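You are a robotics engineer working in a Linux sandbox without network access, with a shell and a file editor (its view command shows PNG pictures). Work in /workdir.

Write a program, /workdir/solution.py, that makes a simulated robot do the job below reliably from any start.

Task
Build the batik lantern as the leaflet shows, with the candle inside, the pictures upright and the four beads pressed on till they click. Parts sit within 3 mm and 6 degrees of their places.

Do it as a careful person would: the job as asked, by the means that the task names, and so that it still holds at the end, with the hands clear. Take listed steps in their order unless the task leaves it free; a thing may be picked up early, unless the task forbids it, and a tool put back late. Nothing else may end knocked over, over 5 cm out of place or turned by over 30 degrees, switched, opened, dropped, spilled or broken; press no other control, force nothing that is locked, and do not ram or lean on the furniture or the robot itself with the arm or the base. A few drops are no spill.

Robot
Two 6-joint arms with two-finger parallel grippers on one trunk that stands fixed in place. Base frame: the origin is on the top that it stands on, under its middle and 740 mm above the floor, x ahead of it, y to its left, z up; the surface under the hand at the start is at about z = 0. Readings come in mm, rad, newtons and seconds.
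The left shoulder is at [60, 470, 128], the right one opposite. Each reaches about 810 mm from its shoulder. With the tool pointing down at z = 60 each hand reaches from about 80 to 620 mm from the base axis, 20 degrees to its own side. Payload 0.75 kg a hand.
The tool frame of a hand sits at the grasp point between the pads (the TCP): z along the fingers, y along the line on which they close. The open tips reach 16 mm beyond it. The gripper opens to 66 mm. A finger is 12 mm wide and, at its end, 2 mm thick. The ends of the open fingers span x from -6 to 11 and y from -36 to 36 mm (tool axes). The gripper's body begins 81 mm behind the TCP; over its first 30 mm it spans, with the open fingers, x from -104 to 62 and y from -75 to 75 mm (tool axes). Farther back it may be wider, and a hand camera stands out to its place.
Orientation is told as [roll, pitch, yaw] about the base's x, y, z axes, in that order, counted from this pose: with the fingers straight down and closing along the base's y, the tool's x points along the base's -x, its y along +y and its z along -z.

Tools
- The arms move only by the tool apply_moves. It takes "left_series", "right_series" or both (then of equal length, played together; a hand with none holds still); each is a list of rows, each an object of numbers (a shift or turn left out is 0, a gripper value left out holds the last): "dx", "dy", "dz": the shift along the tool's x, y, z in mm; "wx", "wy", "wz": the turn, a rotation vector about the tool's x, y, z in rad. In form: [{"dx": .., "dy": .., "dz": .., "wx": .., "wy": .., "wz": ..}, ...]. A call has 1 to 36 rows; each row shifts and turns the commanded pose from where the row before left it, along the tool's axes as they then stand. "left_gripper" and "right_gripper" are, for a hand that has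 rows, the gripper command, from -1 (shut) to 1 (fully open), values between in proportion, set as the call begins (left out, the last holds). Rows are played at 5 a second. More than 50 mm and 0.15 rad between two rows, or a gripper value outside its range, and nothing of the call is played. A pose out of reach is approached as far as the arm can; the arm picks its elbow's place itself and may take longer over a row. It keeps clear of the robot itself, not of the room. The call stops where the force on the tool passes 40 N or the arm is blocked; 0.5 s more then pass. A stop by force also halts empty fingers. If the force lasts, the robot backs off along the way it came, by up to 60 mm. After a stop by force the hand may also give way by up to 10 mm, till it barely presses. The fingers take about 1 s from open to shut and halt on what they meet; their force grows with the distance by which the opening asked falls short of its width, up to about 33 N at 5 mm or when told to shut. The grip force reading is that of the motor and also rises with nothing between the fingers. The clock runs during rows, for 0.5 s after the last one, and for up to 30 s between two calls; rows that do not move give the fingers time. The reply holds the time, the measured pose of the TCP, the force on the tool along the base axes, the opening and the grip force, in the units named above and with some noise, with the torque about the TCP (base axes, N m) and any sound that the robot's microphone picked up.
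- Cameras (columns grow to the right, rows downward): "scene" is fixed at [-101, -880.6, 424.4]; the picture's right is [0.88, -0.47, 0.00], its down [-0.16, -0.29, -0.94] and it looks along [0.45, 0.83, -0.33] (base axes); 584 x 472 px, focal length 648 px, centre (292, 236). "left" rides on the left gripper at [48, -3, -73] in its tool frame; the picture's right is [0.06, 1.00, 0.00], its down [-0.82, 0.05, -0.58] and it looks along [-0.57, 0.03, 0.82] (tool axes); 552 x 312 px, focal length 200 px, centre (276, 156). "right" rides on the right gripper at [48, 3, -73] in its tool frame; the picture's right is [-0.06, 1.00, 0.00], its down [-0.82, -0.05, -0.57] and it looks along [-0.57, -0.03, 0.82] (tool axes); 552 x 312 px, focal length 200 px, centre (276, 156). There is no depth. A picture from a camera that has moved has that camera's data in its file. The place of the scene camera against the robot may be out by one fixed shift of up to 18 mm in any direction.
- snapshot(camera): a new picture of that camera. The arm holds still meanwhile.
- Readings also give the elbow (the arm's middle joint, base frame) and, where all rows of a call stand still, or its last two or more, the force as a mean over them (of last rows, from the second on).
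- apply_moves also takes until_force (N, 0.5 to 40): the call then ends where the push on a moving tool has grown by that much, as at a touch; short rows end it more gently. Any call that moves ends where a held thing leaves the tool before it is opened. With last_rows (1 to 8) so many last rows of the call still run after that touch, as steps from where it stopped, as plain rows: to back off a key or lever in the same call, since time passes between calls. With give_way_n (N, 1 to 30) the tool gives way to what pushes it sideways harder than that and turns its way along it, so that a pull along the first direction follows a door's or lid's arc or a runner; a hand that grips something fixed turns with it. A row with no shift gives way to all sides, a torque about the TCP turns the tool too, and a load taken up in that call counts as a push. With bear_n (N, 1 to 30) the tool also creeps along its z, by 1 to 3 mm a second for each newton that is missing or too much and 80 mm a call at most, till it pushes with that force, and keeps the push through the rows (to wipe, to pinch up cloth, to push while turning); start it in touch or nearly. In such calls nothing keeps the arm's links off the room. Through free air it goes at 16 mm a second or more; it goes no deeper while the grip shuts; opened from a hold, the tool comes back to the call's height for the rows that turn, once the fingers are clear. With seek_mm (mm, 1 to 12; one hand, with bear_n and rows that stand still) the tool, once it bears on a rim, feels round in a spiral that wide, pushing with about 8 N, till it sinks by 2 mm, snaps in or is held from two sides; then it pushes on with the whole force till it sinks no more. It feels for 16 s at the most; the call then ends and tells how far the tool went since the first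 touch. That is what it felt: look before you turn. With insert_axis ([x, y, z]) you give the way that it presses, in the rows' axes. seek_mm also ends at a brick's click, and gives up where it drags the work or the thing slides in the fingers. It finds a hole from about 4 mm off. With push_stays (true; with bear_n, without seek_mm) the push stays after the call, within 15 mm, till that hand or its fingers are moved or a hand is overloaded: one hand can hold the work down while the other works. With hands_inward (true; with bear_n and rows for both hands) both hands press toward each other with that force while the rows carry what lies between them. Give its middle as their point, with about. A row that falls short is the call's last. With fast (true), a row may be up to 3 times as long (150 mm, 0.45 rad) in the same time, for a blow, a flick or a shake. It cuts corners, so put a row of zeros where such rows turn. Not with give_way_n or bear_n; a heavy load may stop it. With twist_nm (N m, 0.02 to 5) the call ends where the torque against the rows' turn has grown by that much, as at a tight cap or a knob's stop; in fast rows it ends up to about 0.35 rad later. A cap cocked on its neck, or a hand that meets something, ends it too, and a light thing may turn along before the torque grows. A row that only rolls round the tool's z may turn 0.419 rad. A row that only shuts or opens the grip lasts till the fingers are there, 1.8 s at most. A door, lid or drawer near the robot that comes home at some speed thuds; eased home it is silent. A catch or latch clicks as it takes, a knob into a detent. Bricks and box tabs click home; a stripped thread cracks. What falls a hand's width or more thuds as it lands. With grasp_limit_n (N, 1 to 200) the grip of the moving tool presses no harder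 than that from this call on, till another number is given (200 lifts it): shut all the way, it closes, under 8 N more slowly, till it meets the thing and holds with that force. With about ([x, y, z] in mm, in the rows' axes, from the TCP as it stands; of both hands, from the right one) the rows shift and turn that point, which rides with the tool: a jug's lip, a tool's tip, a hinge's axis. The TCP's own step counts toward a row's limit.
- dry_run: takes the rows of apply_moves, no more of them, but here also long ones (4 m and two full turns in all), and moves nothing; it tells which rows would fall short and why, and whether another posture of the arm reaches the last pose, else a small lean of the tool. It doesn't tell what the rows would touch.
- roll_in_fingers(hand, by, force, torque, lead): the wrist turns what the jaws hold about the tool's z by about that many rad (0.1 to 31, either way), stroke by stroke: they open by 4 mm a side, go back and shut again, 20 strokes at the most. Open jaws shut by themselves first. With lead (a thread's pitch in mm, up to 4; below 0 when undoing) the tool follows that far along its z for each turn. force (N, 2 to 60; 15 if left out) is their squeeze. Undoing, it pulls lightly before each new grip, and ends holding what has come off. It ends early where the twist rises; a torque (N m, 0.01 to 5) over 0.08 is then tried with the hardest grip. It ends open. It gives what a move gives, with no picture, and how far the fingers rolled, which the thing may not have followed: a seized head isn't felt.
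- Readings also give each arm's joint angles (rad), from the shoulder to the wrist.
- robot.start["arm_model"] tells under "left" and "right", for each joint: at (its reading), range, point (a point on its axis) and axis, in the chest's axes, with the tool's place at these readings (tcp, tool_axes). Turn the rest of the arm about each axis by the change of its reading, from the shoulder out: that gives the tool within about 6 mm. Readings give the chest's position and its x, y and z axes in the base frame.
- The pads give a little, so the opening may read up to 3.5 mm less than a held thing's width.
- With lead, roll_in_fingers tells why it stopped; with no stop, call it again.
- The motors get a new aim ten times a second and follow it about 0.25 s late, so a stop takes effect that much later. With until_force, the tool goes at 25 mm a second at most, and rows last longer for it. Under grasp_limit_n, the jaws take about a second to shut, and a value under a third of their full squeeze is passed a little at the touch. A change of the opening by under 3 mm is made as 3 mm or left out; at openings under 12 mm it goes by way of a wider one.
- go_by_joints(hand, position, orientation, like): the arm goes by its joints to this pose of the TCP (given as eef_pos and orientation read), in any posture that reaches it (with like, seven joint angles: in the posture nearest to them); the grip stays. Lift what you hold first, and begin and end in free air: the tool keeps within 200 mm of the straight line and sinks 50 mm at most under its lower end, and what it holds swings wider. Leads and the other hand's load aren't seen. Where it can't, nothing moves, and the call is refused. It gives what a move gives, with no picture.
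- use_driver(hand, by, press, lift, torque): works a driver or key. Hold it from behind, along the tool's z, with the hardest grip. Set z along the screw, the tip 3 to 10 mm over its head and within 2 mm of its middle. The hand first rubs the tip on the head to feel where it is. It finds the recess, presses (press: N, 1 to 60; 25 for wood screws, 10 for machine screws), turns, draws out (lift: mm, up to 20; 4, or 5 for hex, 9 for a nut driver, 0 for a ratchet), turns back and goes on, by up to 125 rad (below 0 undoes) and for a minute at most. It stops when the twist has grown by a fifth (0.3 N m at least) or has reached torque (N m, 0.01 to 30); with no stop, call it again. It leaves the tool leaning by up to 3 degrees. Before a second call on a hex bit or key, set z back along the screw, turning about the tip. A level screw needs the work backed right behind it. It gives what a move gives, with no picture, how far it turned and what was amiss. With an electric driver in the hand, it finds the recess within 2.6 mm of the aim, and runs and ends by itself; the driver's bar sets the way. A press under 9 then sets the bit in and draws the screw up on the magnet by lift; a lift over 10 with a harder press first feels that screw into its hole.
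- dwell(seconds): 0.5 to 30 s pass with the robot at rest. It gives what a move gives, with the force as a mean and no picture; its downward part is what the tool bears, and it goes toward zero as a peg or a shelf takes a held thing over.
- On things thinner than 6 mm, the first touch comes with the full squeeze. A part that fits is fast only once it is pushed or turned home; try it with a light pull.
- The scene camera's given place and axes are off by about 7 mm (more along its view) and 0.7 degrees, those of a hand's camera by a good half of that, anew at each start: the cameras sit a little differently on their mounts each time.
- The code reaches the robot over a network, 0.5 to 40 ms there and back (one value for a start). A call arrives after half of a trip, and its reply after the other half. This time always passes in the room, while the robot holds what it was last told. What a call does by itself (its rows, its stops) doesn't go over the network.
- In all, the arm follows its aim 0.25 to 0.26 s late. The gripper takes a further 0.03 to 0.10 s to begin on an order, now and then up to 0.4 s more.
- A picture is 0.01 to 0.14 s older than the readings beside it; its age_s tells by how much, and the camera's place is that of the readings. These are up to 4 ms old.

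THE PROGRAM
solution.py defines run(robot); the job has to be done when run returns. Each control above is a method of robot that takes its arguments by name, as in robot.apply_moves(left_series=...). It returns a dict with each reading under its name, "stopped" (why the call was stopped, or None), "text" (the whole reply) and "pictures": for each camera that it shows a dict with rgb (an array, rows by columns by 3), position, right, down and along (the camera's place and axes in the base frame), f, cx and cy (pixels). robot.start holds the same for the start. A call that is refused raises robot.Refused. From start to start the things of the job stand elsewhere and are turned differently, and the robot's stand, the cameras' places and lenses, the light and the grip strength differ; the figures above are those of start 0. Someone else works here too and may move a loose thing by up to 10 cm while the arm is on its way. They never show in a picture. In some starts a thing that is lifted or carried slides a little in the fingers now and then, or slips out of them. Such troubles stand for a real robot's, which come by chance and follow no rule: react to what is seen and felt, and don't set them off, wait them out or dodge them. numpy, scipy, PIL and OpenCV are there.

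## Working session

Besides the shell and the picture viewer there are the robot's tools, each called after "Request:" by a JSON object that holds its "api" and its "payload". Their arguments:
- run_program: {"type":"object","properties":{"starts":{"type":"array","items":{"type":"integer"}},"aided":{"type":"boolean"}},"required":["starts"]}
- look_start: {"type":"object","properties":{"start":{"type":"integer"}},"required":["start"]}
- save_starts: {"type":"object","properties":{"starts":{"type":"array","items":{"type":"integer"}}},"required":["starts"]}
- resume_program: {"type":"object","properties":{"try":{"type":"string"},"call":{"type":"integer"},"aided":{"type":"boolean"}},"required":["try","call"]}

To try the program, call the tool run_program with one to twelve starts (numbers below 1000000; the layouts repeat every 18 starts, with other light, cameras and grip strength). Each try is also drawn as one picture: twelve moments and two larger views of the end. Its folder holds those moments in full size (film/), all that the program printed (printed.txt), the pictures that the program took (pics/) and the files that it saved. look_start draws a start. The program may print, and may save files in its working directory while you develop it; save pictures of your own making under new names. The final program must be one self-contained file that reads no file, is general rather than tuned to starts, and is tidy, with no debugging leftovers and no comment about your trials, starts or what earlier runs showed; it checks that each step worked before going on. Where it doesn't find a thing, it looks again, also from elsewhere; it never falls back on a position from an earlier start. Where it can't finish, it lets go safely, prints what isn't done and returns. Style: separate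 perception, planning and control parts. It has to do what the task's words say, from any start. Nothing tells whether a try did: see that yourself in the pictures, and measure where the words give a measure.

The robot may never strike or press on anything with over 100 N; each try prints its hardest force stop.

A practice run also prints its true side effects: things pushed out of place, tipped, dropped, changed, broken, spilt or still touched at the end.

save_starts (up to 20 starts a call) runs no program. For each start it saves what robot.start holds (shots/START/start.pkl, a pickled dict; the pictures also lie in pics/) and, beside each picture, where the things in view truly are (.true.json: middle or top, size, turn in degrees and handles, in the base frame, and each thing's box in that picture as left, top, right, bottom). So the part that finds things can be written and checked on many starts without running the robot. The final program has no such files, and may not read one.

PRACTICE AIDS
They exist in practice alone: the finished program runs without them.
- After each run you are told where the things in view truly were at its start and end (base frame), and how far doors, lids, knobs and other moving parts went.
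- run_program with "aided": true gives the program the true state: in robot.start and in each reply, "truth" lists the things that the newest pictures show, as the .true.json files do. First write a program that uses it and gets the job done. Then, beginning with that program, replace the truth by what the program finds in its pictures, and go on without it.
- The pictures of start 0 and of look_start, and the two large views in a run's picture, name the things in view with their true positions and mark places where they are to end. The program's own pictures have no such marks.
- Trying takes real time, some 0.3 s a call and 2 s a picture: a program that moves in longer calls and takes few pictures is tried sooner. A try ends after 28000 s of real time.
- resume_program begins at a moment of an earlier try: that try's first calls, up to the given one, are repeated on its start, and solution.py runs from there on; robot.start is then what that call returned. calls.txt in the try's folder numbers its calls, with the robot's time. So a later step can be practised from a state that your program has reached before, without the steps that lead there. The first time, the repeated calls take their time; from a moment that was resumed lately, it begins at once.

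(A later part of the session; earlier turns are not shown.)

```bash
cd /workdir; cat src/j_job.py
```

```text
# ======================================================================================
# Control, part 2: looking, taking, putting and pressing
# ======================================================================================

# Places of the left hand (the right one mirrors them), with its yaw and tilt in degrees.
REST = (270, 440, 280, -90, 0)
SURVEY = [REST, (270, 300, 280, -90, 3), (250, 190, 260, -90, 12), (240, 150, 240, -80, 26), (170, 210, 280, 0, -14),
          (210, 210, 290, 0, -3), (290, 200, 290, 0, 2), (330, 190, 280, 0, 12), (310, 300, 260, 40, 10)]
SECOND_SURVEY = [(400, 420, 230, -40, 10), (400, 280, 230, -70, 14), (330, 130, 230, -60, 22), (260, 150, 230, -130, 8),
                 (190, 250, 230, -150, 0), (240, 320, 230, 70, -8)]
HAND_LEEWAY = spread(1.5, 1.5, 0.4, 0.4)
PANE_PLAY = np.array([0.4, 0.4, 0.2, 0.5 * DEG, 0.2 * DEG, 0.4 * DEG])
LOOSE = {"post": spread(0.3, 0.2, 0.5, 0.7), "flower pane": PANE_PLAY, "fish pane": PANE_PLAY,
         "candle": spread(0.3, 0.1), "roof": spread(0.8, 0.2, 0.2, 0.6), "bead": spread(0.3, 0.5, 0.3)}
SEEN = 0.42
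GONE = 0.25
HOVER = 3.5
AIM = 0.6
SHIFTED = 3.0
FREE_PUSH = (2.5, 5.0)
TOUCH = 4.5
LIGHT_TOUCH = 1.5
SEATED = 5.5
BEAD_SEATED = 3.3
BEAD_SLID = 4.0
OFF_CENTRE = 9.0
SLID_FAR = 11.0
ASKEW = 4 * DEG
LOOSE_GRIP = 12.0
HARDEST_PRESS = 34.0


def mirrored(arm, x, y, z, yaw, tilt):
    return hand_pose((x, arm.sign * y, z), arm.sign * yaw * DEG, tilt * DEG)


class Worker:
    def __init__(self, robot):
        self.arms = [Arm(robot, "left"), Arm(robot, "right")]
        self.bench = Bench([arm.linkage for arm in self.arms])
        self.planner = Planner(self.arms, self.bench)
        self.seats = {}
        self.clicked = set()

    def travel(self, arm, goal, pause=3):
        points = hand_points(round(arm.opening))
        if arm.held:
            points = np.vstack([points, apply(inverse(arm.hold), box_points(arm.held.shape))])
        arm.correct(np.eye(4))
        vias = route(arm.linkage, arm.pose, goal, points, self.planner.obstacles(arm.held))
        arrived = arm.swing(*vias, goal, pause=pause)
        self.check_grip(arm)
        if not arrived:
            raise Trouble(f"the {arm.side} arm did not get there: {arm.reply['stopped']}")

    def park(self, *arms):
        for arm in arms:
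            if arm.miss(mirrored(arm, *REST), [PAD]) > 30:
                self.travel(arm, mirrored(arm, *REST), 1)

    def come(self, arm, goal):
        """Sends the other arm out of the way first."""
        self.park(*[other for other in self.arms if other is not arm])
        self.travel(arm, goal)

    def look_round(self, places):
        views = []
        for arm in self.arms:
            self.park(*self.arms)
            if not arm.held:
                arm.grip(FULL_OPENING, 4)
            for place in places:
                with contextlib.suppress(Trouble):
                    self.travel(arm, mirrored(arm, *place), 4)
                    arm.mount_known = arm.mount_known or arm.find_mount()
                    views.append(arm.look())
            for view in views:
                if view.linkage is arm.linkage:
                    view.camera.local = arm.mount
        self.park(*self.arms)
        return views

    def survey(self, find):
        """Looks over the table, and once more from other places if something is still missing."""
        views = []
        for places in (SURVEY, SECOND_SURVEY):
            views += self.look_round(places)
            find(views)
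            if not self.bench.missing():
                break
        for arm in self.arms:
            arm.correct(np.eye(4))

    def look_at(self, arm, body, reaches=NEAR, view=None):
        """Brings the hand and a standing thing, with all that stands with it, into line with a picture."""
        view, root = view or arm.look(), body.chain()[-1]
        family = self.bench.family(root)
        free = {view.hand: HAND_LEEWAY, root: spread(4, 0, 0, 2 * (root.name not in ROUND)),
                **{member: LOOSE[member.name] for member in family if member is not root}}
        before = {member: member.local for member in free}
        reckoned = arm.linkage.true_pose(arm.joints)
        fit = Fit([view], family, free, self.bench.things, reaches, {**self.seats, view.hand: reckoned})
        if fit.quality(root) < SEEN:
            for member, local in before.items():
                member.local = local
            raise Lost(f"the {root.name} is not where it was")
        arm.correct(view.hand.local @ inverse(reckoned))
        return fit

    def look_at_seat(self, arm, lengthways=SLID):
        """Measures how the held part sits in the fingers; it may have slid."""
        view = arm.look()
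        find_seat(view, arm.held, self.bench.things, lengthways)
        return view

    def check_grip(self, arm):
        part = arm.held
        if part and not HANDLING[part.name].gripped(arm.opening):
            arm.held = None
            self.bench.drop(part)
            raise Lost(f"the {part.name} slipped out of the fingers")

    def take(self, move):
        arm, part, hold = move.arm, move.part, move.hold
        handling = HANDLING[part.name]

        def over(height):
            return shift(*rise_from(part.pose @ hold, height, move.slanted)) @ part.pose @ hold

        part.pose = move.pose
        arm.home = part.parent, part.local
        self.seats.pop(part, None)
        arm.sounds.clear()
        arm.grip(handling.opening, 1)
        self.come(arm, over(handling.above + APPROACH))
        self.look_at(arm, part, WIDE)
        arm.settle(over(handling.above + 4), 2)
        view = arm.look()
        if self.look_at(arm, part, view=view).quality(part) < SEEN:
            raise Lost(f"the {part.name} is not where it was")
        if part.name == "post" and self.bench.tell_grooves([view], part, 2.5):
            raise Trouble("the post's grooves face another way than it seemed from afar")
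        arm.slide(over(5))
        arm.settle(over(0), 0.9)
        if arm.miss(over(0), [PAD]) > 4:
            raise Trouble(f"the {arm.side} hand did not get down to the {part.name}")
        beside = to_vector(inverse(arm.pose) @ part.pose @ hold) * (1, 0, 1, 0, 1, 0)
        arm.grip(0, 7)
        if not handling.gripped(arm.opening):
            raise Lost(f"the fingers did not close on the {part.name}")
        self.bench.calibration.release(part)
        arm.held, arm.seat.local = part, from_vector(beside) @ shift(*PAD)
        part.parent, part.local = arm.seat, inverse(hold @ shift(*PAD))
        lift = rise_from(arm.pose, APPROACH + 6, move.slanted)
        arm.slide(shift(*lift) @ arm.pose, step=6, pace=8, free_below=TOUCHING)
        self.check_grip(arm)

    def align(self, arm, mark, aim, tolerance, look=False):
        """Brings the held part to a pose given in the axes of a standing thing; tells whether it got there."""
        part, hold = arm.held, arm.hold

        def off():
            aside, height = offset(part, mark.pose @ aim)
            return max(aside, 0.3 * height)

        for _ in range(12):
            arm.slide(mark.pose @ aim @ arm.hold)
            self.check_grip(arm)
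            if look and off() < 1.5 * tolerance:
                self.look_at(arm, mark, view=None if part.name in ROUND else self.look_at_seat(arm))
                if offset(part, arm.pose @ inverse(hold))[0] > SHIFTED:
                    return False
            if off() < tolerance:
                return True
        return False

    def lower(self, arm, place, rim, free_push, beyond=6):
        """Goes straight down till the held part meets something; gives its height over the place."""
        handling, start, depth = HANDLING[arm.held.name], arm.pose, 0.0
        height = arm.held.place[2] - place[2, 3]
        while height > -beyond and depth < rim + 45:
            if arm.push > free_push + (LIGHT_TOUCH if handling.tender and height > rim - 3 else TOUCH):
                break
            lag = arm.pose[2, 3] + depth - start[2, 3]
            depth += 2 if lag > 1.5 else handling.step if height > rim - 5 else np.clip(height - 2, 3, 14)
            guided = lag <= 1.5 and 16 < height < rim - 5
            arrived = arm.slide(shift(z=-depth) @ start, free_below=free_push + 1 if guided else TOUCHING)
            self.check_grip(arm)
            height = arm.held.place[2] - place[2, 3]
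            if not arrived:
                break
        return height

    def come_down(self, arm, pose):
        """Sinks through free air; gives the push that the joints' friction feigns on the way down."""
        arm.slide(pose @ arm.hold, free_below=FREE_PUSH[1] + 1)
        self.check_grip(arm)
        return np.clip(arm.push, *FREE_PUSH)

    def confirm(self, arm, part):
        """Checks that a part is where it was put, and looks from higher up and aside before it says no."""
        local, above = part.local, shift(z=40) @ arm.pose
        for aside in (None, 0, 50, -50):
            if aside is not None:
                self.travel(arm, raised(arm.linkage, above @ shift(y=aside), above[2, 3]))
            if self.look_at(arm, part, WIDE).quality(part) > GONE:
                return
            part.local = local
        self.bench.drop(part)
        raise Lost(f"the {part.name} did not stay where it was put")

    def let_go(self, arm, parent, local):
        part, handling = arm.held, HANDLING[arm.held.name]
        arm.relax()
        arm.grip(handling.opening)
        arm.held, part.parent, part.local = None, parent, local
        if parent:
            self.seats[part] = local
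        if clicked(arm):
            self.clicked.add(part)
        arm.slide(shift(z=handling.above + 20) @ arm.pose, free_below=TOUCHING)
        self.confirm(arm, part)

    def set_down(self, arm, place):
        self.come(arm, shift(z=APPROACH) @ place @ arm.hold)
        self.look_at_seat(arm)
        free_push = self.come_down(arm, shift(z=8) @ place)
        if self.lower(arm, place, 5, free_push) > 1.5 * SEATED:
            raise Trouble(f"the {arm.held.name} met something above the table")
        self.let_go(arm, None, flat(*arm.held.place[:2], yaw_of(arm.held.pose)))

    def try_place(self, arm, mark, aim, rim, pins):
        """Lowers the held part toward a place on a standing thing; gives the height at which it stopped."""
        self.align(arm, mark, shift(z=rim + max(pins + 10, 18)) @ aim, 0.9 if pins else 2)
        free_push = self.come_down(arm, shift(z=rim + 8) @ mark.pose @ aim)
        if not self.align(arm, mark, shift(z=rim + HOVER) @ aim, AIM, arm.held.name != "roof"):
            return None
        return self.lower(arm, mark.pose @ aim, rim, free_push)

    def regrip(self, arm):
        """Takes the held pane anew while it stands on the flat middle of its rack."""
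        rack, local = arm.home
        place = flat(local[0, 3], 0, yaw_of(local), rack.shape.top)
        self.come(arm, shift(z=APPROACH + 10) @ rack.pose @ place @ arm.hold)
        self.look_at(arm, rack, WIDE)
        free_push = self.come_down(arm, shift(z=10) @ rack.pose @ place)
        if self.lower(arm, rack.pose @ place, 5, free_push, beyond=30) <= -30:
            raise Trouble(f"the {arm.held.name} did not come to stand on its rack")
        stand = flat(*arm.held.place[:2], yaw_of(arm.held.pose), rack.shape.top)
        arm.relax()
        arm.grip(LOOSE_GRIP)
        arm.seat.local = shift(*PAD)
        arm.settle(stand @ arm.hold, 0.9)
        arm.grip(0, 7)
        arm.slide(shift(z=APPROACH) @ arm.pose, step=6, pace=8, free_below=TOUCHING)
        self.check_grip(arm)
        self.look_at_seat(arm, REGRIPPED)

    def put_in(self, arm, mark, local, rim, pins=0.0):
        """Puts the held part into its place on a standing thing; one that sticks past half way is left to sink.

        A bead that meets its pin shows by that how deep it sits in the fingers, which the camera cannot tell.
        """
        part, handling, misses = arm.held, HANDLING[arm.held.name], []
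        home = BEAD_SEATED if part.name == "bead" else max(SEATED, rim / 2)

        def above():
            return shift(z=rim + pins + APPROACH) @ mark.pose @ local @ arm.hold

        for attempt in range(handling.tries):
            if handling.lookout or attempt == 0:
                self.come(arm, self.planner.lookout(arm, above(), mark) if handling.lookout else above())
            self.look_at(arm, mark, WIDE, self.look_at_seat(arm, SLID_AND_TURNED))
            if part.name in PANES and askew(arm.seat):
                self.regrip(arm)
                continue
            if handling.lookout:
                arm.slide(above())
            aim = next_aim(misses)
            height = self.try_place(arm, mark, local @ shift(*aim), rim, pins)
            if height is not None and (height < home or clicked(arm)):
                return self.let_go(arm, mark, local)
            reached = apply(inverse(mark.pose @ local), part.place)
            arm.slide(shift(z=rim + pins + 20 - reached[2]) @ arm.pose, step=8, free_below=TOUCHING)
            self.check_grip(arm)
            if height is None:
                continue
            if part.name != "bead" or abs(rim - height) < 1:
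                misses.append((aim + reached[:2]) / 2)
            elif abs(rim - height) < BEAD_SLID:
                arm.seat.pose = shift(z=rim - height) @ arm.seat.pose
            else:
                break
        raise Trouble(f"the {part.name} did not go into its place")

    def put_back(self, arm):
        rack, local = arm.home
        if rack:
            self.put_in(arm, rack, local, rack.shape.top - FLOOR)
        else:
            self.set_down(arm, local)

    def press(self, bead):
        """Presses on a bead with shut fingertips till it clicks."""
        arm, hold = self.planner.press(bead, 18)
        arm.grip(HANDLING["bead"].opening, 1)
        self.come(arm, shift(z=16) @ bead.pose @ hold)
        self.confirm(arm, bead)
        if arm.miss(bead.pose @ hold, [FINGERTIP]) > APPROACH:
            self.travel(arm, shift(z=16) @ bead.pose @ hold)
        arm.grip(0, 1)
        arm.settle(shift(z=5) @ bead.pose @ hold, 0.8, [FINGERTIP])
        arm.sounds.clear()
        arm.bear(shift(z=-3.5) @ bead.pose @ hold, lambda: clicked(arm) or arm.push > HARDEST_PRESS)
        arm.slide(shift(z=APPROACH) @ arm.pose, free_below=TOUCHING)
        if not clicked(arm):
            raise Trouble("the bead did not click")
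        self.clicked.add(bead)


def offset(part, pose):
    """How far a part's feet are beside, and above or below, where a pose has them."""
    feet = HANDLING[part.name].feet
    error = np.abs(apply(inverse(pose) @ part.pose, feet) - feet)
    return error[:, :2].max(), error[:, 2].max()


def askew(seat):
    """Whether a pane has slid or turned so far in the fingers that it has to be taken anew."""
    along, _, outward, _, turned, _ = to_vector(shift(*-PAD) @ seat.local)
    return abs(along) > OFF_CENTRE or outward > SLID_FAR or abs(turned) > ASKEW


def clicked(arm):
    return any("snap" in sound or "click" in sound for sound in arm.sounds)
```

```bash
cd /workdir; sed -n 204,262p runs/051_start126/trace.txt | cut -c1-330; cat runs/051_start126/printed.txt | tail -20
```

```text
575 HEARD snap
577   PRESS True [(-0.04, -3.74), (0.11, 2.4), (-0.11, 2.57), (0.14, 2.33), (0.11, -0.23), (-0.23, -3.11), (0.1, -3.67), (0.31, 0.54), (0.36, -0.95), (0.29, 12.41), (-0.17, 0.04), (-0.05, -3.53)]
577 TAKE bead left cost 1.4 tilt 12 [229.0, 168.0] -> [237.0, -55.0]
581 TROUBLE the bead is not where it was.
628 SURVEY missing [] ['leaflet'] [('base', [177.0, -53.0], 'err[-2, -1, 0] tilt0'), ('post rack', [337.0, 236.0], 'err[-2, -2, 0] tilt0'), ('pane rack', [354.0, -397.0], 'err[-4, -3, 0] tilt0'), ('bead', [404.0, 207.0], 'err[-2, -2, 0] tilt0'), ('bead', [143.0, 132.0], 'err[-3, -2, 0] tilt0')] [(True, [0.5, 0.1, 0.3, -1.9, 0.4,
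628 TAKE bead left cost 1.4 tilt 12 [143.0, 132.0] -> [236.0, -55.0]
631     look bead q 0.83 0.83 n 31 moved [-1.1, -0.3, -0.3, 0.0, 0.0, -0.0] err[-2, -1, 0] tilt0
634     look bead q 0.82 0.82 n 31 moved [-0.2, -0.1, -0.0, -0.0, 0.0, 0.0] err[-2, -1, 0] tilt0
643   taken [3.5, 0.0, 11.4, 0.0, -0.2, 0.0] 18.5
643 FORCED -4
646     seat [6.6, -0.2, 7.4, -0.0, -0.2, -0.0] q 0.57 n 30 err[-5, -1, 4] tilt1
646     look base q 0.97 0.97 n 277 moved [0.3, 0.5, 0.1, 0.1, 0.1, -0.1] err[-1, -1, 0] tilt0
651     look base q 0.95 0.95 n 241 moved [0.1, -0.1, 0.0, -0.1, -0.2, -0.1] err[-2, -1, 0] tilt0
655     look base q 0.97 0.97 n 260 moved [-0.2, -0.6, -0.0, -0.0, 0.3, -0.2] err[-2, -1, 0] tilt0
658     look base q 0.97 0.97 n 242 moved [0.1, 0.3, 0.1, 0.1, -0.3, 0.2] err[-2, -1, 0] tilt0
660     look base q 0.97 0.97 n 264 moved [-0.5, -0.5, 0.1, -0.0, 0.3, -0.2] err[-2, -1, 0] tilt0
662     look base q 0.96 0.96 n 257 moved [0.0, 0.4, 0.2, 0.0, -0.0, 0.0] err[-2, -1, 0] tilt0
665     look base q 0.97 0.97 n 240 moved [0.7, -0.3, -0.4, 0.1, -0.2, 0.1] err[-2, -2, 0] tilt0
668     look base q 0.97 0.97 n 258 moved [-0.5, 0.3, 0.3, -0.1, 0.1, -0.1] err[-2, -1, 0] tilt0
668    aligned False 19 [0.0, -0.7, -1.2, 0.0, -0.1, -0.1]
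670     seat [5.9, -0.3, 7.4, -0.0, -0.2, -0.0] q 0.53 n 30 err[-5, -1, 2] tilt19
670     look base q 0.94 0.94 n 238 moved [0.7, 0.2, -0.3, 0.2, -0.1, 0.0] err[-2, -1, 0] tilt0
674     look base q 0.97 0.97 n 265 moved [-0.9, -0.7, 0.2, -0.2, 0.2, 0.1] err[-2, -1, 0] tilt0
676     look base q 0.96 0.96 n 253 moved [0.5, 0.3, 0.2, 0.0, -0.2, -0.0] err[-2, -1, 0] tilt0
676    aligned True 4 [0.4, -0.3, 1.3, -0.1, -0.1, -0.3]
683    LOWER bead h 6.4 free 3.0 [(-0.2, -0.6, 6.8, 4.9), (0.1, 0.1, 8.9, 1.2), (0.3, 0.4, 9.2, 0.0), (0.7, -0.3, 6.8, 2.5), (0.5, -0.8, 6.8, 3.9), (0.4, -0.2, 6.8, 2.8), (1.3, -0.4, 6.4, 14.2)]
685     seat [7.9, -0.3, 3.9, -0.0, -0.2, -0.0] q 0.47 n 32 err[-8, 0, 5] tilt15
685 TROUBLE the base is not where it was.
727 SURVEY missing [] ['leaflet'] [('base', [195.0, -49.0], 'err[-3, -2, 0] tilt0'), ('post rack', [337.0, 236.0], 'err[-2, -2, 0] tilt0'), ('pane rack', [354.0, -397.0], 'err[-4, -3, 0] tilt0'), ('bead', [404.0, 207.0], 'err[-2, -2, 0] tilt0')] [(True, [0.6, 0.0, 0.3, -1.9, 0.4, -1.1]), (True, [0.1, -0.5, 0.7, -0.7, 0.5, 1.4])]
729     seat [7.8, -0.7, 3.9, -0.0, -0.2, -0.0] q 0.33 n 31 err[3, 3, 5] tilt16
731    LOWER bead h 6.4 free 2.5 [(-0.1, 0.2, 6.4, 10.5)]
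735     look bead q 0.83 0.83 n 29 moved [2.4, 2.6, -0.1, 0.0, -0.0, 0.0] err[-2, 0, 0] tilt0
735 TAKE bead right cost 1.3 tilt 12 [143.0, 129.0] -> [255.0, -52.0]
739     look bead q 0.85 0.85 n 31 moved [-0.9, -0.1, 0.1, -0.0, 0.0, 0.0] err[-2, -1, 0] tilt0
743     look bead q 0.84 0.84 n 32 moved [0.1, -0.0, 0.1, 0.0, -0.0, -0.0] err[-2, -1, 0] tilt0
751   taken [3.6, 0.0, 12.5, 0.0, -0.1, 0.0] 18.7
751 FORCED 4
753     seat [0.5, -0.4, 16.5, 0.0, -0.1, 0.0] q 0.56 n 20 err[2, -1, -4] tilt1
753     look base q 0.95 0.95 n 242 moved [1.0, 0.1, 0.2, 0.1, -0.1, -0.1] err[-2, -3, 0] tilt0
758     look base q 0.96 0.96 n 293 moved [-0.3, -0.7, 0.2, -0.3, 0.1, -0.1] err[-2, -3, 0] tilt0
758    aligned True 3 [-0.5, -0.0, 0.1, -0.1, -0.1, -0.0]
765    LOWER bead h 5.0 free 2.5 [(0.2, 0.1, 12.2, 2.0), (0.6, 0.1, 12.2, 0.2), (0.6, 0.3, 10.6, 1.5), (0.0, 0.4, 6.9, 2.3), (0.2, -0.5, 5.8, 2.1), (-0.4, 0.3, 5.8, 3.2), (0.3, 1.3, 5.0, 8.4)]
766 TROUBLE the bead did not go into its place.
768     seat [-0.2, -0.5, 16.5, 0.0, -0.1, 0.0] q 0.64 n 19 err[-2, 3, -3] tilt7
779    LOWER bead h -4.7 free 2.5 [(-0.1, -0.4, 1.1, -0.0), (1.8, -1.7, 2.4, -0.8), (0.7, -1.5, 2.5, -2.4), (1.4, -1.7, -2.2, 0.8), (3.8, -0.1, -1.8, -1.3), (3.6, -1.2, -1.3, -0.9), (5.1, -2.8, -3.3, 5.0), (4.5, -2.9, -2.5, -1.5), (5.6, -3.0, -1.9, -0.4), (6.5, -3.3, -4.7, 12.9)]
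783 TROUBLE the bead is not where it was.
830 SURVEY missing [] ['leaflet'] [('base', [196.0, -49.0], 'err[-2, -2, 0] tilt0'), ('post rack', [337.0, 236.0], 'err[-2, -2, 0] tilt0'), ('pane rack', [355.0, -396.0], 'err[-3, -2, 0] tilt0'), ('bead', [404.0, 207.0], 'err[-2, -2, 0] tilt0'), ('bead', [129.0, 164.0], 'err[-2, -1, 0] tilt180')] [(True, [0.6, 0.0, 0.4, -1.9, 0.
830 TAKE bead left cost 1.4 tilt 12 [129.0, 164.0] -> [255.0, -52.0]
833     look bead q 0.81 0.81 n 27 moved [0.1, 1.7, 0.2, -0.0, -0.0, 0.0] err[-1, 0, 0] tilt180
836     look bead q 0.78 0.78 n 31 moved [-0.2, 0.3, 0.1, 0.0, -0.0, -0.0] err[0, 0, 0] tilt180
841   taken [4.4, 0.0, 12.0, 0.0, 0.0, 0.0] 18.3
843     seat [3.5, 0.0, 12.0, -0.0, 0.0, 0.0] q 0.75 n 20 err[-1, -2, 2] tilt179
843     look base q 0.97 0.97 n 272 moved [0.1, 0.6, 0.3, 0.1, 0.1, 0.0] err[-2, -3, 0] tilt0
847     look base q 0.91 0.91 n 281 moved [-1.4, -0.1, 0.3, -0.2, 0.2, -0.1] err[-2, -2, 0] tilt0
853     look base q 0.93 0.93 n 310 moved [0.7, 0.5, -0.2, 0.2, -0.2, -0.0] err[-2, -2, 0] tilt0
857     look base q 0.93 0.93 n 300 moved [0.5, -0.1, -0.0, -0.2, -0.0, -0.0] err[-1, -2, 0] tilt0
859     look base q 0.93 0.93 n 289 moved [-0.2, 0.1, 0.2, 0.1, 0.0, -0.1] err[-1, -2, 0] tilt0
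859    aligned True 14 [-0.4, 0.0, 0.9, 0.0, -0.2, 0.0]
863    LOWER bead h 11.1 free 2.5 [(-1.0, 0.6, 12.6, -1.6), (-0.4, -0.0, 11.1, 2.3), (-0.3, -0.4, 11.2, 2.3), (-0.2, 0.0, 11.1, 6.4)]
Trouble: the bead is not where it was.
Trouble: the base is not where it was.
Trouble: the bead did not go into its place.
Trouble: the bead is not where it was.
Trouble: the bead did not go into its place.
Trouble: the bead did not go into its place.
Trouble: the bead did not go into its place.
Trouble: the bead did not go into its place.
Trouble: the bead did not go into its place.
Trouble: the bead did not go into its place.
Trouble: the bead did not go into its place.
Stopped: the bead did not go into its place.
Not done: 1 x bead not in place
```

```bash
cd /workdir; cat src/k_run.py; cat dev/harness.py
```

```text
# ======================================================================================
# The job
# ======================================================================================

ATTEMPTS = 6
MISHAPS = (Trouble, ArithmeticError, LookupError, ValueError, cv2.error)


class Job:
    def __init__(self, robot):
        self.worker = Worker(robot)
        self.arms, self.bench, self.planner = self.worker.arms, self.worker.bench, self.worker.planner
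        self.move = None
        self.site = None

    def built(self, *kinds):
        return [part for part in self.bench.all(*kinds) if part.parent and part.parent.name == "base"]

    def open_places(self, kind):
        return [place for place in STEPS[kind] if all(gap(part.local, place)[0] > 10 for part in self.built(kind))]

    def loose_beads(self):
        return [bead for bead in self.built("bead") if bead not in self.worker.clicked]

    def persist(self, step, *arguments):
        """Tries a step till it works, putting things in order after each failure."""
        failure = None
        for _ in range(ATTEMPTS):
            try:
                if failure:
                    self.recover(isinstance(failure, Lost))
                self.move = None
                return step(*arguments)
            except Trouble as trouble:
                print(f"Trouble: {trouble}.")
                failure = trouble
        raise failure

    def recover(self, lost):
        if self.move and not lost:
            self.planner.failures.append(self.move)
        self.free_hands(lost)

    def free_hands(self, search=False):
        """Lifts empty hands clear, and puts held parts back where they came from."""
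        for arm in self.arms:
            if not arm.held and arm.pose[2, 3] < 220:
                arm.relax()
                if self.move and arm is self.move.arm:
                    arm.grip(max(arm.opening, HANDLING[self.move.part.name].opening))
                    arm.slide(shift(*rise_from(arm.pose, 20, self.move.slanted)) @ arm.pose, free_below=TOUCHING)
                arm.slide(raised(arm.linkage, arm.pose, min(arm.pose[2, 3] + 70, 220)), free_below=TOUCHING)
        if search:
            self.worker.survey(self.bench.find_again)
        for arm in self.arms:
            if arm.held:
                self.worker.put_back(arm)

    def lay_down(self):
        """Sets what could not be put back on a free spot."""
        for arm in self.arms:
            move = arm.held and self.planner.move_aside(arm.held, self.bench.one("base").pose)
            if move:
                self.worker.set_down(arm, move.place)

    def take(self, move):
        self.move = move
        self.worker.take(move)

    def make_room(self, station, parts):
        for part in parts:
            move = self.planner.in_the_way(part, station) and self.planner.move_aside(part, station)
            if move:
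                self.take(move)
                self.worker.set_down(move.arm, move.place)

    def place_base(self):
        """Brings the base to where both hands reach it, its first two sockets the farthest from the posts."""
        station, base = self.planner.station(), self.bench.one("base")
        self.make_room(station, self.bench.all("roof", *ROUND))
        if gap(station, base.pose)[0] > 0:
            if clearance(apply(station, box_points(base.shape)), self.planner.obstacles(base)) < 4:
                raise Trouble("the place for the base is not free")
            self.take(self.planner.next_move([base], [station]))
            self.worker.set_down(self.move.arm, self.move.place)
        self.bench.calibration.release(base)
        self.site = base.place
        posts = self.bench.one("post rack").place
        base.local = max(quarter_turns(base.local), key=lambda pose: np.linalg.norm((pose @ SLOTS[0])[:3, 3] - posts))

    def add_part(self, kind):
        """Brings a part of this kind to the first place that is open."""
        base, places = self.bench.one("base"), self.open_places(kind)
        if not self.built(*STEPS) and np.linalg.norm(base.place - self.site) > 25:
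            self.place_base()
        parts = [part for part in self.bench.all(kind) if part.parent is not base]
        if not parts:
            raise Lost(f"no {kind} was found")
        if kind in ("roof", *ROUND):
            self.make_room(base.pose, parts)
        move = self.planner.next_move(parts, [base.pose @ place for place in places[:len(parts)]])
        local = inverse(base.pose) @ move.place
        self.take(move)
        self.worker.put_in(move.arm, base, local, HANDLING[kind].rim, HANDLING[kind].pins)

    def fasten(self, kind, count):
        """Sees to it that so many parts of a kind are in place, and that the beads have clicked."""
        while len(self.built(kind)) < count:
            self.add_part(kind)
        for bead in self.loose_beads():
            self.worker.press(bead)

    def build(self):
        for arm in self.arms:
            arm.slide(raised(arm.linkage, arm.pose, 280))
        self.worker.survey(self.bench.survey)
        self.persist(self.place_base)
        for kind, places in STEPS.items():
            for count in range(len(places)):
                self.persist(self.fasten, kind, count + 1)

    def not_done(self):
        lines = [f"{len(self.open_places(kind))} x {kind} not in place" for kind in STEPS if self.open_places(kind)]
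        return lines + ["a bead did not click"] * len(self.loose_beads())


def run(robot):
    job = Job(robot)
    try:
        job.build()
    except MISHAPS + (robot.Refused,) as trouble:
        print(f"Stopped: {trouble}.")
    for step in (job.free_hands, job.lay_down, lambda: job.worker.park(*job.arms)):
        with contextlib.suppress(*MISHAPS, robot.Refused):
            step()
    print("Not done: " + "; ".join(job.not_done()) if job.not_done() else "The lantern is built.")
"""dev-only: runs the real program with tracing"""
import pickle,time,sys,traceback,copy,os
import load
from load import *
class Rec:
    def __init__(s,robot):s._r=robot;s.start=robot.start;s.items=[('start',{},robot.start)];s.Refused=robot.Refused;s.n=0;s.truth=robot.start.get('truth',[])
    def __getattr__(s,name):
        if name.startswith('_'):raise AttributeError(name)
        def f(**k):
            r=getattr(s._r,name)(**k);s.n+=1;q=dict(r)
            q['pictures']={c:{**p,'rgb':cv2.imencode('.png',p['rgb'])[1]} for c,p in r.get('pictures',{}).items()};s.items.append((name,k,q))
            if name=='snapshot':s.truth=r.get('truth',[])
            if r.get('heard'):log('HEARD',r['heard'])
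            if r.get('stopped'):log('STOPPED',r['stopped'][:150])
            if 'out of reach' in r.get('text',''):log('OUT OF REACH')
            return r
        return f
R=None;F=None;STATES={};JOB=None
def log(*a):print(R.n,*a,file=F,flush=True)
def V(T,d=1):
    v=to_vector(T);return np.r_[v[:3],v[3:]/DEG].round(d).tolist()
NM={'base':'lantern base','roof':'lantern roof','post':'grooved post','bead':'corner bead','candle':'battery candle'}
def true(b):
    c=apply(b.pose,(0,0,b.shape.boxes[:,1,2].max()/2));T=[t for t in R.truth if t['name']==NM.get(b.name,b.name)]
    if not T:return ''
    t=min(T,key=lambda t:np.linalg.norm(c-t['centre']));return 'err%s tilt%s'%((c-t['centre']).round().astype(int).tolist(),t['tilt'])
class Pk(pickle.Pickler):
    def persistent_id(s,o):
        if isinstance(o,Rec):return 'robot'
        if isinstance(o,Calibration):return 'cal'
        if isinstance(o,dict) and 'text' in o and 'stopped' in o:return 'reply'
        if isinstance(o,Shape):
            for k,v in SHAPES.items():
                if o is v:return k
def wrap_(cls,name,before=None,after=None):
    f=getattr(cls,name)
    def g(self,*a,**k):
        c=before(self,*a,**k) if before else None
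        r=f(self,*a,**k)
        if after:after(self,r,c,*a,**k)
        return r
    setattr(cls,name,g)
import io
def state(self,r,c):
    b=io.BytesIO();Pk(b).dump((JOB.arms,JOB.bench,JOB.worker.seats));STATES[R.n]=b.getvalue()
wrap_(Arm,'look',after=state)
def ini(self,r,c,robot):
    global JOB;JOB=self
wrap_(Job,'__init__',after=ini)
wrap_(Worker,'survey',after=lambda s,r,c,f:log('SURVEY missing',s.bench.missing(),[k.name for k in s.bench.fixtures][7:],[(b.name,V(b.pose,0)[:2],true(b)) for b in s.bench.things if b.parent is None],[(a.mount_known,(a.linkage.errors[:6]/DEG).round(1).tolist()) for a in s.arms]))
wrap_(Planner,'station',after=lambda s,r,c:log('STATION',V(r,0)))
wrap_(Worker,'take',lambda s,m:log('TAKE',m.part.name,m.arm.side,'cost %.1f'%m.cost,'tilt %.0f'%(tilt_of(m.hold@TOOL_DOWN)/DEG),V(m.pose,0)[:2],'->',V(m.place,0)[:2]),lambda s,r,c,m:log('  taken',V(m.arm.seat.local),m.arm.opening))
wrap_(Worker,'look_at',lambda s,a,b,*x,**k:inverse(a.pose)@b.pose,lambda s,f,c,a,b,*x,**k:log('    look',b.name,'q %.2f %.2f n %d'%(f.quality(b),f.quality(b.chain()[-1]),f.count(b.chain()[-1])),'moved',V(inverse(c)@inverse(a.pose)@b.pose),true(b)))
def seat_after(s,v,c,a,*x):
    m=Match(v,a.held,[*s.bench.things,*v.fingers],2);log('    seat',V(a.seat.local),'q %.2f n %d'%(m.support()/(len(m.points)+5),len(m.points)),true(a.held))
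wrap_(Worker,'look_at_seat',after=seat_after)
wrap_(Worker,'align',lambda *a:R.n,lambda s,r,c,a,m,aim,*l:len(l)>1 and log('   aligned',r,R.n-c,V(inverse(m.pose@aim)@a.held.pose)))
def low_b(s,a,place,rim,fp,*_):
    s.tr=[];f=a.slide
    def g(*x,**k):
        r=f(*x,**k);s.tr.append((*V(inverse(place)@a.held.pose)[:3],round(a.push,1))) if a.held else 0;return r
    a.slide=g
def low_a(s,r,c,a,place,rim,fp,*_):
    del a.slide;log('   LOWER',a.held.name,'h %.1f'%r,'free %.1f'%fp,s.tr)
_lower=Worker.lower
def lower(s,a,*x,**k):
    low_b(s,a,*x)
    try:r=_lower(s,a,*x,**k)
    except Exception:
        del a.slide;raise
    low_a(s,r,0,a,*x);return r
Worker.lower=lower
wrap_(Worker,'press',lambda s,b:R.n,lambda s,r,c,b:log('  PRESS',True,[(x[2].get('left_mean force',[0]*3)[2],x[2].get('right_mean force',[0]*3)[2]) for x in R.items[c+1:] if x[0]!='snapshot'][-12:]))
wrap_(Worker,'regrip',lambda s,a:log('TROUBLE REGRIP',V(a.seat.local)))
def pr(*a):
    print(*a)
    if 'Trouble' in a[0] or 'Stopped' in a[0]:log('TROUBLE',a[0][9:])
load.print=pr
def go(robot):
    global R,F;R=Rec(robot);F=open('trace.txt','w');t=time.time()
    try:load.run(R)
    except BaseException:log(traceback.format_exc());raise
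    finally:
        log('END',JOB.not_done(),'cpu %d wall %d'%(time.process_time(),time.time()-t));pickle.dump(R.items,open('log.pkl','wb'));pickle.dump(STATES,open('states.pkl','wb'))
if os.path.exists('/workdir/dev/force.txt'):
    # exercise rare paths of the program itself
    _pi=Worker.put_in
    def pi(s,arm,*a):
        if arm.held.name=='bead' and getattr(s,'_n',0)<4:
            s._n=getattr(s,'_n',0)+1;d=(-3,3,-4,4)[s._n-1];arm.seat.local=shift(z=d)@arm.seat.local;log('FORCED',d)
        return _pi(s,arm,*a)
    Worker.put_in=pi
```

```bash
cd /workdir; rm dev/force.txt; for r in $(ls runs | cut -c1-3 | sort -u | tail -22); do n=$(cat runs/${r}_*/trace.txt 2>/dev/null | grep -c "LOWER bead"); f=$(cat runs/${r}_*/trace.txt 2>/dev/null| grep -c FORCED); [ $n -gt 0 ] && echo "$r n=$n forced=$f: $(cat runs/${r}_*/trace.txt | grep 'LOWER bead' | awk '{print $5}' | sort -n | tr '\n' ' ')"; done; diff src_045/j_job.py src/j_job.py; diff src_045/h_steps.py src/h_steps.py
```

```text
034 n=39 forced=0: -2.1 -1.7 -1.6 -1.4 -1.0 -0.9 -0.8 -0.8 -0.8 -0.8 -0.5 -0.5 -0.5 -0.3 -0.3 -0.1 0.2 0.3 0.3 0.3 0.5 0.5 0.5 0.5 0.6 0.6 0.6 0.7 0.8 0.8 0.9 0.9 1.1 1.1 1.2 1.2 1.3 1.6 8.3 
035 n=56 forced=0: -2.2 -2.2 -1.8 -1.6 -1.3 -1.3 -1.0 -0.9 -0.9 -0.8 -0.7 -0.6 -0.6 -0.5 -0.5 -0.5 -0.5 -0.3 -0.3 -0.2 -0.2 -0.1 -0.1 -0.0 -0.0 0.0 0.1 0.1 0.1 0.2 0.2 0.3 0.3 0.4 0.5 0.5 0.6 0.7 0.7 0.7 0.7 0.8 0.8 0.9 0.9 1.0 1.1 1.1 1.2 1.2 1.2 1.3 1.7 1.9 1.9 7.2 
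037 n=4 forced=0: 0.0 0.5 0.8 0.9 
038 n=4 forced=6: -1.2 -1.1 -0.8 1.4 
039 n=18 forced=0: -1.4 -0.7 -0.4 -0.0 0.1 0.2 0.5 0.5 0.6 0.6 0.7 0.8 0.9 0.9 1.0 1.1 1.2 1.3 
040 n=27 forced=0: -1.8 -0.6 -0.6 -0.4 -0.4 -0.3 -0.1 -0.1 0.1 0.2 0.2 0.3 0.4 0.4 0.4 0.5 0.6 0.7 0.9 1.0 1.0 1.2 1.4 1.6 1.6 1.7 2.9 
041 n=37 forced=0: -1.1 -0.8 -0.7 -0.7 -0.5 -0.2 -0.2 -0.2 -0.2 -0.0 0.0 0.1 0.2 0.2 0.4 0.4 0.5 0.5 0.5 0.5 0.6 0.6 0.7 0.7 0.8 0.9 0.9 0.9 1.0 1.1 1.2 1.2 1.4 2.0 2.1 2.3 10.4 
043 n=1 forced=0: 0.6 
044 n=57 forced=0: -3.4 -2.7 -1.7 -1.0 -0.9 -0.7 -0.7 -0.6 -0.6 -0.4 -0.4 -0.4 -0.3 -0.3 -0.3 -0.3 -0.2 -0.2 -0.2 -0.1 -0.1 -0.1 -0.1 0.0 0.0 0.1 0.3 0.3 0.4 0.5 0.5 0.6 0.6 0.7 0.7 0.7 0.7 0.7 0.8 0.8 0.9 0.9 0.9 0.9 0.9 0.9 1.1 1.2 1.2 1.2 1.3 1.3 1.5 1.6 1.7 2.2 2.2 
046 n=8 forced=0: -1.7 -1.0 -0.9 0.0 0.1 0.1 0.8 1.3 
050 n=48 forced=16: -3.1 -2.8 -2.7 -1.4 -1.2 -0.2 0.4 0.5 0.5 1.0 1.3 1.4 1.4 1.4 1.6 1.9 2.1 3.1 3.4 4.2 5.0 5.3 7.4 7.6 8.1 8.9 9.1 9.2 9.2 9.3 9.3 9.4 9.5 9.6 9.6 9.9 10.0 10.2 10.2 10.3 10.3 10.4 10.6 10.7 10.9 11.9 12.3 12.5 
051 n=71 forced=16: -4.7 -4.6 -4.5 -1.2 -1.1 -1.0 -0.9 -0.8 -0.8 -0.7 -0.6 -0.2 -0.1 -0.0 0.0 0.4 0.5 1.0 1.0 1.1 1.5 1.5 1.9 2.1 2.6 2.8 2.8 3.9 5.0 5.7 6.2 6.4 6.4 6.5 7.5 7.9 8.0 8.7 8.8 9.8 9.8 9.8 10.1 10.2 10.3 10.3 10.4 10.4 10.4 10.5 10.5 10.5 10.6 10.6 10.6 10.7 10.7 10.8 10.8 10.8 10.9 11.1 11.1 11.1 11.5 11.6 11.7 12.0 13.1 13.4 14.0 
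22,23d21
< STRAYED = 1.3
< MOST_TRIES = 12
26a25,26
> BEAD_SEATED = 3.3
> BEAD_SLID = 4.0
32,33d31
< # Where to aim beside a place, along the hand's x and y, in one attempt after the other.
< AIMS = [(0, 0), (0, 0), (0.8, 0), (-0.8, 0), (0, 0.7), (0, -0.7), (1.6, 0), (-1.6, 0), (0, 0)]
180c178
<     def lower(self, arm, place, rim, free_push, gently=False, beyond=6):
---
>     def lower(self, arm, place, rim, free_push, beyond=6):
182c180
<         start, depth = arm.pose, 0.0
---
>         handling, start, depth = HANDLING[arm.held.name], arm.pose, 0.0
184a183,184
>             if arm.push > free_push + (LIGHT_TOUCH if handling.tender and height > rim - 3 else TOUCH):
>                 break
186c186
<             depth += 2 if lag > 1.5 else 6 if height > rim - 5 else np.clip(height - 2, 3, 14)
---
>             depth += 2 if lag > 1.5 else handling.step if height > rim - 5 else np.clip(height - 2, 3, 14)
191c191
<             if not arrived or arm.push > free_push + (LIGHT_TOUCH if gently and height > rim - 1 else TOUCH):
---
>             if not arrived:
239c239
<         return self.lower(arm, mark.pose @ aim, rim, free_push, HANDLING[arm.held.name].thin)
---
>         return self.lower(arm, mark.pose @ aim, rim, free_push)
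248c248
<         if self.lower(arm, rack.pose @ place, 5, free_push, gently=True, beyond=30) <= -30:
---
>         if self.lower(arm, rack.pose @ place, 5, free_push, beyond=30) <= -30:
261,262c261,266
<         """Puts the held part into its place on a standing thing; one that sticks past half way is left to sink."""
<         part, handling, aims = arm.held, HANDLING[arm.held.name], list(AIMS)
---
>         """Puts the held part into its place on a standing thing; one that sticks past half way is left to sink.
> 
>         A bead that meets its pin shows by that how deep it sits in the fingers, which the camera cannot tell.
>         """
>         part, handling, misses = arm.held, HANDLING[arm.held.name], []
>         home = BEAD_SEATED if part.name == "bead" else max(SEATED, rim / 2)
267c271
<         for attempt in range(MOST_TRIES):
---
>         for attempt in range(handling.tries):
271c275
<             if handling.thin and askew(arm.seat):
---
>             if part.name in PANES and askew(arm.seat):
276,286c280,285
<             aim = local @ shift(*(arm.hold[:3, :2] @ aims[0]) * (1, 1, 0))
<             height = self.try_place(arm, mark, aim, rim, pins)
<             if height is not None:
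<                 if height < max(SEATED, rim / 2):
<                     return self.let_go(arm, mark, local)
<                 if offset(part, mark.pose @ aim)[0] < STRAYED:
<                     aims = aims[1:] + aims[:1]
<                 if part.name == "bead":
<                     arm.seat.pose = shift(z=np.clip(rim - height, -4, 4)) @ arm.seat.pose
<             rise = (mark.pose @ local)[2, 3] + rim + pins + 20 - part.place[2]
<             arm.slide(shift(z=rise) @ arm.pose, step=8, free_below=TOUCHING)
---
>             aim = next_aim(misses)
>             height = self.try_place(arm, mark, local @ shift(*aim), rim, pins)
>             if height is not None and (height < home or clicked(arm)):
>                 return self.let_go(arm, mark, local)
>             reached = apply(inverse(mark.pose @ local), part.place)
>             arm.slide(shift(z=rim + pins + 20 - reached[2]) @ arm.pose, step=8, free_below=TOUCHING)
287a287,294
>             if height is None:
>                 continue
>             if part.name != "bead" or abs(rim - height) < 1:
>                 misses.append((aim + reached[:2]) / 2)
>             elif abs(rim - height) < BEAD_SLID:
>                 arm.seat.pose = shift(z=rim - height) @ arm.seat.pose
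>             else:
>                 break
19a20,21
> DOUBT = 1.1     # how far a place may be from where it seems
> CATCH = 1.4     # from how far beside it a part still finds in
36c38,40
<     thin: bool = False      # it turns in the fingers when a corner of it is pushed
---
>     tender: bool = False    # it turns in the fingers when it is pushed off its middle
>     step: float = 6.0       # by how much it is lowered at a time, round the rim
>     tries: int = 12         # how often it may miss its place before it is taken anew
51c55
<                          lookout=22, spare=holds([(0, 0, PANE_HEIGHT - 17)], [0], [0, 10, 15]), thin=True)
---
>                          lookout=22, spare=holds([(0, 0, PANE_HEIGHT - 17)], [0], [0, 10, 15]), tender=True)
63c67
<                      odd=holds([(0, 0, 10.5)], [0], ODD_TILTS)),
---
>                      odd=holds([(0, 0, 10.5)], [0], ODD_TILTS), tender=True, step=2, tries=4),
116a121,129
> 
> 
> def next_aim(misses):
>     """The likeliest offset of a place, given the offsets at which a part did not go in."""
>     offsets = np.mgrid[-10:11, -10:11].reshape(2, -1).T / 4
>     chance = np.exp(-0.5 * (offsets ** 2).sum(1) / DOUBT ** 2)
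>     for miss in misses:
>         chance *= 1 - 0.9 * np.exp(-0.5 * ((offsets - miss) ** 2).sum(1) / CATCH ** 2)
>     return offsets[chance.argmax()]
```

```bash
cd /workdir; cat src/i_arm.py; cat src/g_seat.py
```

```text
# ======================================================================================
# Control, part 1: one arm
# ======================================================================================

FULL_OPENING = 66.0
ROW_KEYS = ("dx", "dy", "dz", "wx", "wy", "wz")
MOST_ROWS = 36
TOUCHING = -np.inf
FRICTION_BAND = np.array([5, 14, 14, 4.5, 6, 5]) / 1000
FRICTION_BY_LOAD = np.array([0, 25, 0, 0, 0, 0]) / 1000
SMALLEST_STEP = np.array([0.5, 1.2, 1.2, 0.8, 0.8, 1]) / 1000


class Arm:
    """Moves one hand to true poses, allowing for the errors and the friction of its joints."""

    def __init__(self, robot, side):
        self.robot, self.side = robot, side
        self.sign = 1 if side == "left" else -1
        self.linkage = Linkage(robot.start, side)
        self.seat = Body("seat", local=shift(*PAD))
        self.slack = np.eye(4)
        self.held = None
        self.home = None
        self.sounds = []
        self.read(robot.start)
        self.command = self.reading
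        self.bias = np.zeros(6)
        picture = robot.start["pictures"][side]
        camera = from_axes([picture["right"], picture["down"], picture["along"]], picture["position"])
        self.mount = inverse(self.reading) @ camera
        self.mount_known = False

    def read(self, reply):
        self.reply = reply
        self.listen(reply)
        self.reading = shift(*reply[self.side + "_eef_pos"])
        self.reading[:3, :3] = Rotation.from_euler("xyz", reply[self.side + "_orientation"]).as_matrix()
        self.reading = self.reading @ TOOL_DOWN
        self.joints = self.linkage.joints(self.reading)
        self.opening = reply[self.side + "_opening"]
        self.correct(self.slack)

    def listen(self, reply):
        if reply.get("heard"):
            self.sounds.append(str(reply["heard"]))

    def correct(self, slack):
        """Sets what the hand is known to be off from the linkage's reckoning, hereabouts."""
        self.slack = slack
        self.hand = self.seat.parent = Body("hand", local=slack @ self.linkage.true_pose(self.joints))

    @property
    def pose(self):
        return self.hand.local

    @property
    def push(self):
        """The force with which the hand seems to press down, friction included."""
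        return self.reply.get(self.side + "_mean force", self.reply[self.side + "_contact_force"])[2]

    @property
    def hold(self):
        """The hand's pose in the axes of what it holds."""
        return inverse(self.held.pose) @ self.pose

    def joints_for(self, pose):
        return self.linkage.readings_for(inverse(self.slack) @ pose)

    def look(self):
        reply = self.robot.snapshot(camera=self.side)
        self.listen(reply)
        return HandView(reply["pictures"][self.side], self.linkage, self.joints, self.hand, self.mount, self.opening)

    def find_mount(self):
        """Measures how the camera sits on the hand from where the fingers show."""
        view = self.look()
        fingers, view.fingers = view.fingers, []
        fit = Fit([view], fingers, {view.camera: spread(4, 4, 0.4, 0.4)}, [], (24, 18, 14, 10, 6, 4, 3, 2))
        if min(map(fit.quality, fingers)) < 0.8:
            return False
        self.mount = view.camera.local
        return True

    def play(self, aims, pause=1, pace=40.0, **options):
        """Runs the commanded pose through joint angles; tells whether it got to the end."""
        rows = []
        for aim in aims:
            first, last = self.command, self.linkage.pose(aim)
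            distance, angle = gap(first, last)
            count = int(max(distance / pace, angle / 0.13)) + 1
            for k in range(count):
                pose = blend(first, last, (k + 1) / count)
                rows.append(dict(zip(ROW_KEYS, to_vector(inverse(self.command) @ pose).tolist())))
                self.command = pose
        rows += [{}] * pause
        for k in range(0, len(rows), MOST_ROWS):
            self.read(self.robot.apply_moves(**{self.side + "_series": rows[k:k + MOST_ROWS]}, **options))
            if self.reply["stopped"] or "out of reach" in self.reply["text"]:
                self.command, self.bias = self.reading, np.zeros(6)
                return False
        return True

    def follow(self, path, pause=2, free_below=np.inf, **options):
        """Goes through joint readings, each joint's aim leading it by as much as its friction takes.

        Where it ends with less than a given push, the hand is free and what it misses is allowed for from then on.
        """
        before, lead = self.joints, self.linkage.joints(self.command) - self.joints
        origin, moved, aims = self.joints, np.zeros(6, bool), []
        for joints in path:
            step = joints - before
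            moves = np.abs(step) > SMALLEST_STEP
            band = FRICTION_BAND + FRICTION_BY_LOAD * np.abs(self.linkage.twists(joints)[1])
            lead = np.where(moves, self.bias + np.sign(step) * band / 2, lead)
            before, moved = np.where(moves, joints, before), moved | moves
            aims.append(before + lead)
        arrived = self.play(aims, pause, **options)
        if arrived and self.push < free_below:
            trust = 1.0 if np.abs(self.joints - origin).max() > 0.1 else 0.7
            self.bias += trust * moved * np.clip(before - self.joints, -0.03, 0.03)
        return arrived

    def swing(self, *poses, **options):
        """Goes to poses by the straight way in joint angles."""
        path = [self.joints]
        for pose in poses:
            goal = self.joints_for(pose)
            path += list(np.linspace(path[-1], goal, int(np.abs(goal - path[-1]).max() / 0.07) + 2)[1:])
        return self.follow(path[1:], **options)

    def slide(self, *poses, step=12.0, **options):
        """Goes to poses along straight lines."""
        path, first = [], self.pose
        for last in poses:
            distance, angle = gap(first, last)
            count = int(max(distance / step, angle * 200 / step)) + 1
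            path += [self.joints_for(blend(first, last, (k + 1) / count)) for k in range(count)]
            first = last
        return self.follow(path, **options)

    def miss(self, pose, points):
        return np.linalg.norm(apply(pose, points) - apply(self.pose, points), axis=-1).max()

    def settle(self, pose, tolerance=1.0, points=(PAD,), tries=6):
        """Nudges the hand till these points of it are within tolerance of where a pose has them."""
        for _ in range(tries):
            if self.miss(pose, points) <= tolerance or not self.slide(pose, pause=4):
                break
        return self.miss(pose, points) <= tolerance

    def bear(self, pose, enough, steps=22):
        """Strives for a pose inside a thing, and so pushes harder step by step without bending aside."""
        bias = self.bias.copy()
        for _ in range(steps):
            if enough() or not self.slide(pose):
                break
        self.bias = bias
        self.relax()

    def grip(self, opening, pause=5, **options):
        options[self.side + "_gripper"] = float(np.clip(2 * opening / FULL_OPENING - 1, -1, 1))
        self.play([], pause, **options)

    def relax(self):
        """Takes the push out of the hand, where it stands."""
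        self.play([self.joints + self.bias], 2)

# ======================================================================================
# Perception, part 6: how a held part sits in the fingers
# ======================================================================================

SEAT_LEEWAY = np.array([3, 0.5, 3, 1 * DEG, 4 * DEG, 1.5 * DEG])
BEAD_LEEWAY = np.array([3, 0.5, 0.1, 0, 0, 0])
SIDEWAYS = np.array([0, 0.5, 0, 1 * DEG, 0, 1.5 * DEG])
SLID = np.array([0, 0, 6, 0, 0, 0])
SLID_AND_TURNED = np.array([1, 0, 6, 0, 2 * DEG, 0])
REGRIPPED = np.array([12, 0, 1.5, 0, 0.3 * DEG, 0])
SLIDES = [shift(x, 0, z) @ turn(y=pitch * DEG)
          for x in (0, -7, 7) for z in (0, -8, 8) for pitch in (0, -12, 12, -24, 24)]
PANE_CORNERS = np.array([(x, 0, z + PANE_HEIGHT / 2) for x, z in rectangle(PANE_WIDTH, PANE_HEIGHT)])
PANE_SEEN = 0.45
END_WORTH = 10.0
END_CONTRAST = (0.14, 0.2, 0.42)
END_SEARCH = 28


class EndMatch(Match):
    """The two ends of a held pane, which shows edge-on as a dark strip down the picture."""

    def __init__(self, view, body, obstacles, reach):
        self.view, self.body = view, body
        rows = view.project(apply(body.pose, PANE_CORNERS))[:, 1]
        self.points = PANE_CORNERS[[rows.argmin(), rows.argmax()]]
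        pixels = view.project(apply(body.pose, self.points))
        inner = view.project(apply(body.pose, self.points[1] * (-0.85, 1, 1)))
        self.normals = unit(pixels - inner)
        steps = np.arange(-END_SEARCH, END_SEARCH + 1)
        lines = pixels[:, None] + steps[:, None] * self.normals[:, None]
        before, after = [view.colours_at(lines + k * self.normals[:, None]) for k in (-2, 2)]
        dark = (((before - COLOUR_MEAN[BURNT]) / COLOUR_SPREAD[BURNT]) ** 2).sum(-1) < 6
        change = np.linalg.norm((after - before) / END_CONTRAST, axis=-1)
        ends = dark & (change > 1) & (change >= np.roll(change, -1, axis=1))
        first = np.where(ends.any(1), ends.argmax(1), np.cumsum(dark - 0.5, axis=1).argmax(1))
        pixels = pixels + steps[first, None] * self.normals
        offsets, trust = find_edges(view, pixels, self.normals, np.full((2, 2), ANY), 1.5)
        self.found = (pixels * self.normals).sum(1) + offsets * (trust > 0)
        self.trust = END_WORTH * view.inside(view.project(apply(body.pose, self.points)), 2)
        self.outward = np.zeros(2)


def fit_pane_seat(view, pane, lengthways):
    """Moves a held pane's seat sideways by the pane's faces and lengthways by its ends; gives the fit's quality.

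    What the ends say is not believed where it makes the whole outline fit worse.
    """
    seat = pane.parent
    unmoved = Fit([view], [pane], {seat: SIDEWAYS}, [], NEAR).quality(pane), seat.local
    Fit([view], [pane], {seat: lengthways}, [], (40, 20, 8, 2), match=EndMatch)
    moved = Fit([view], [pane], {seat: SIDEWAYS}, [], NEAR).quality(pane), seat.local
    quality, seat.local = moved if moved[0] > unmoved[0] - 0.04 else unmoved
    return quality


def find_seat(view, part, obstacles, lengthways):
    """Moves a held part's seat to where the part's outline fits, trying larger slides if small ones do not do."""
    seat, before = part.parent, part.parent.local
    leeway = BEAD_LEEWAY if part.name == "bead" else SEAT_LEEWAY
    if part.name in PANES:
        quality, enough = fit_pane_seat(view, part, lengthways), PANE_SEEN
    else:
        quality, enough = Fit([view], [part], {seat: leeway}, obstacles, NEAR).quality(part), GOOD_FIT
    best = quality, seat.local
    for slide in SLIDES if quality < enough and part.name != "bead" else []:
        seat.local = before @ slide
        quality = Fit([view], [part], {seat: leeway}, obstacles, WIDE).quality(part)
        if quality - 0.1 > best[0]:
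            best = quality - 0.1, seat.local
    seat.local = best[1]
```

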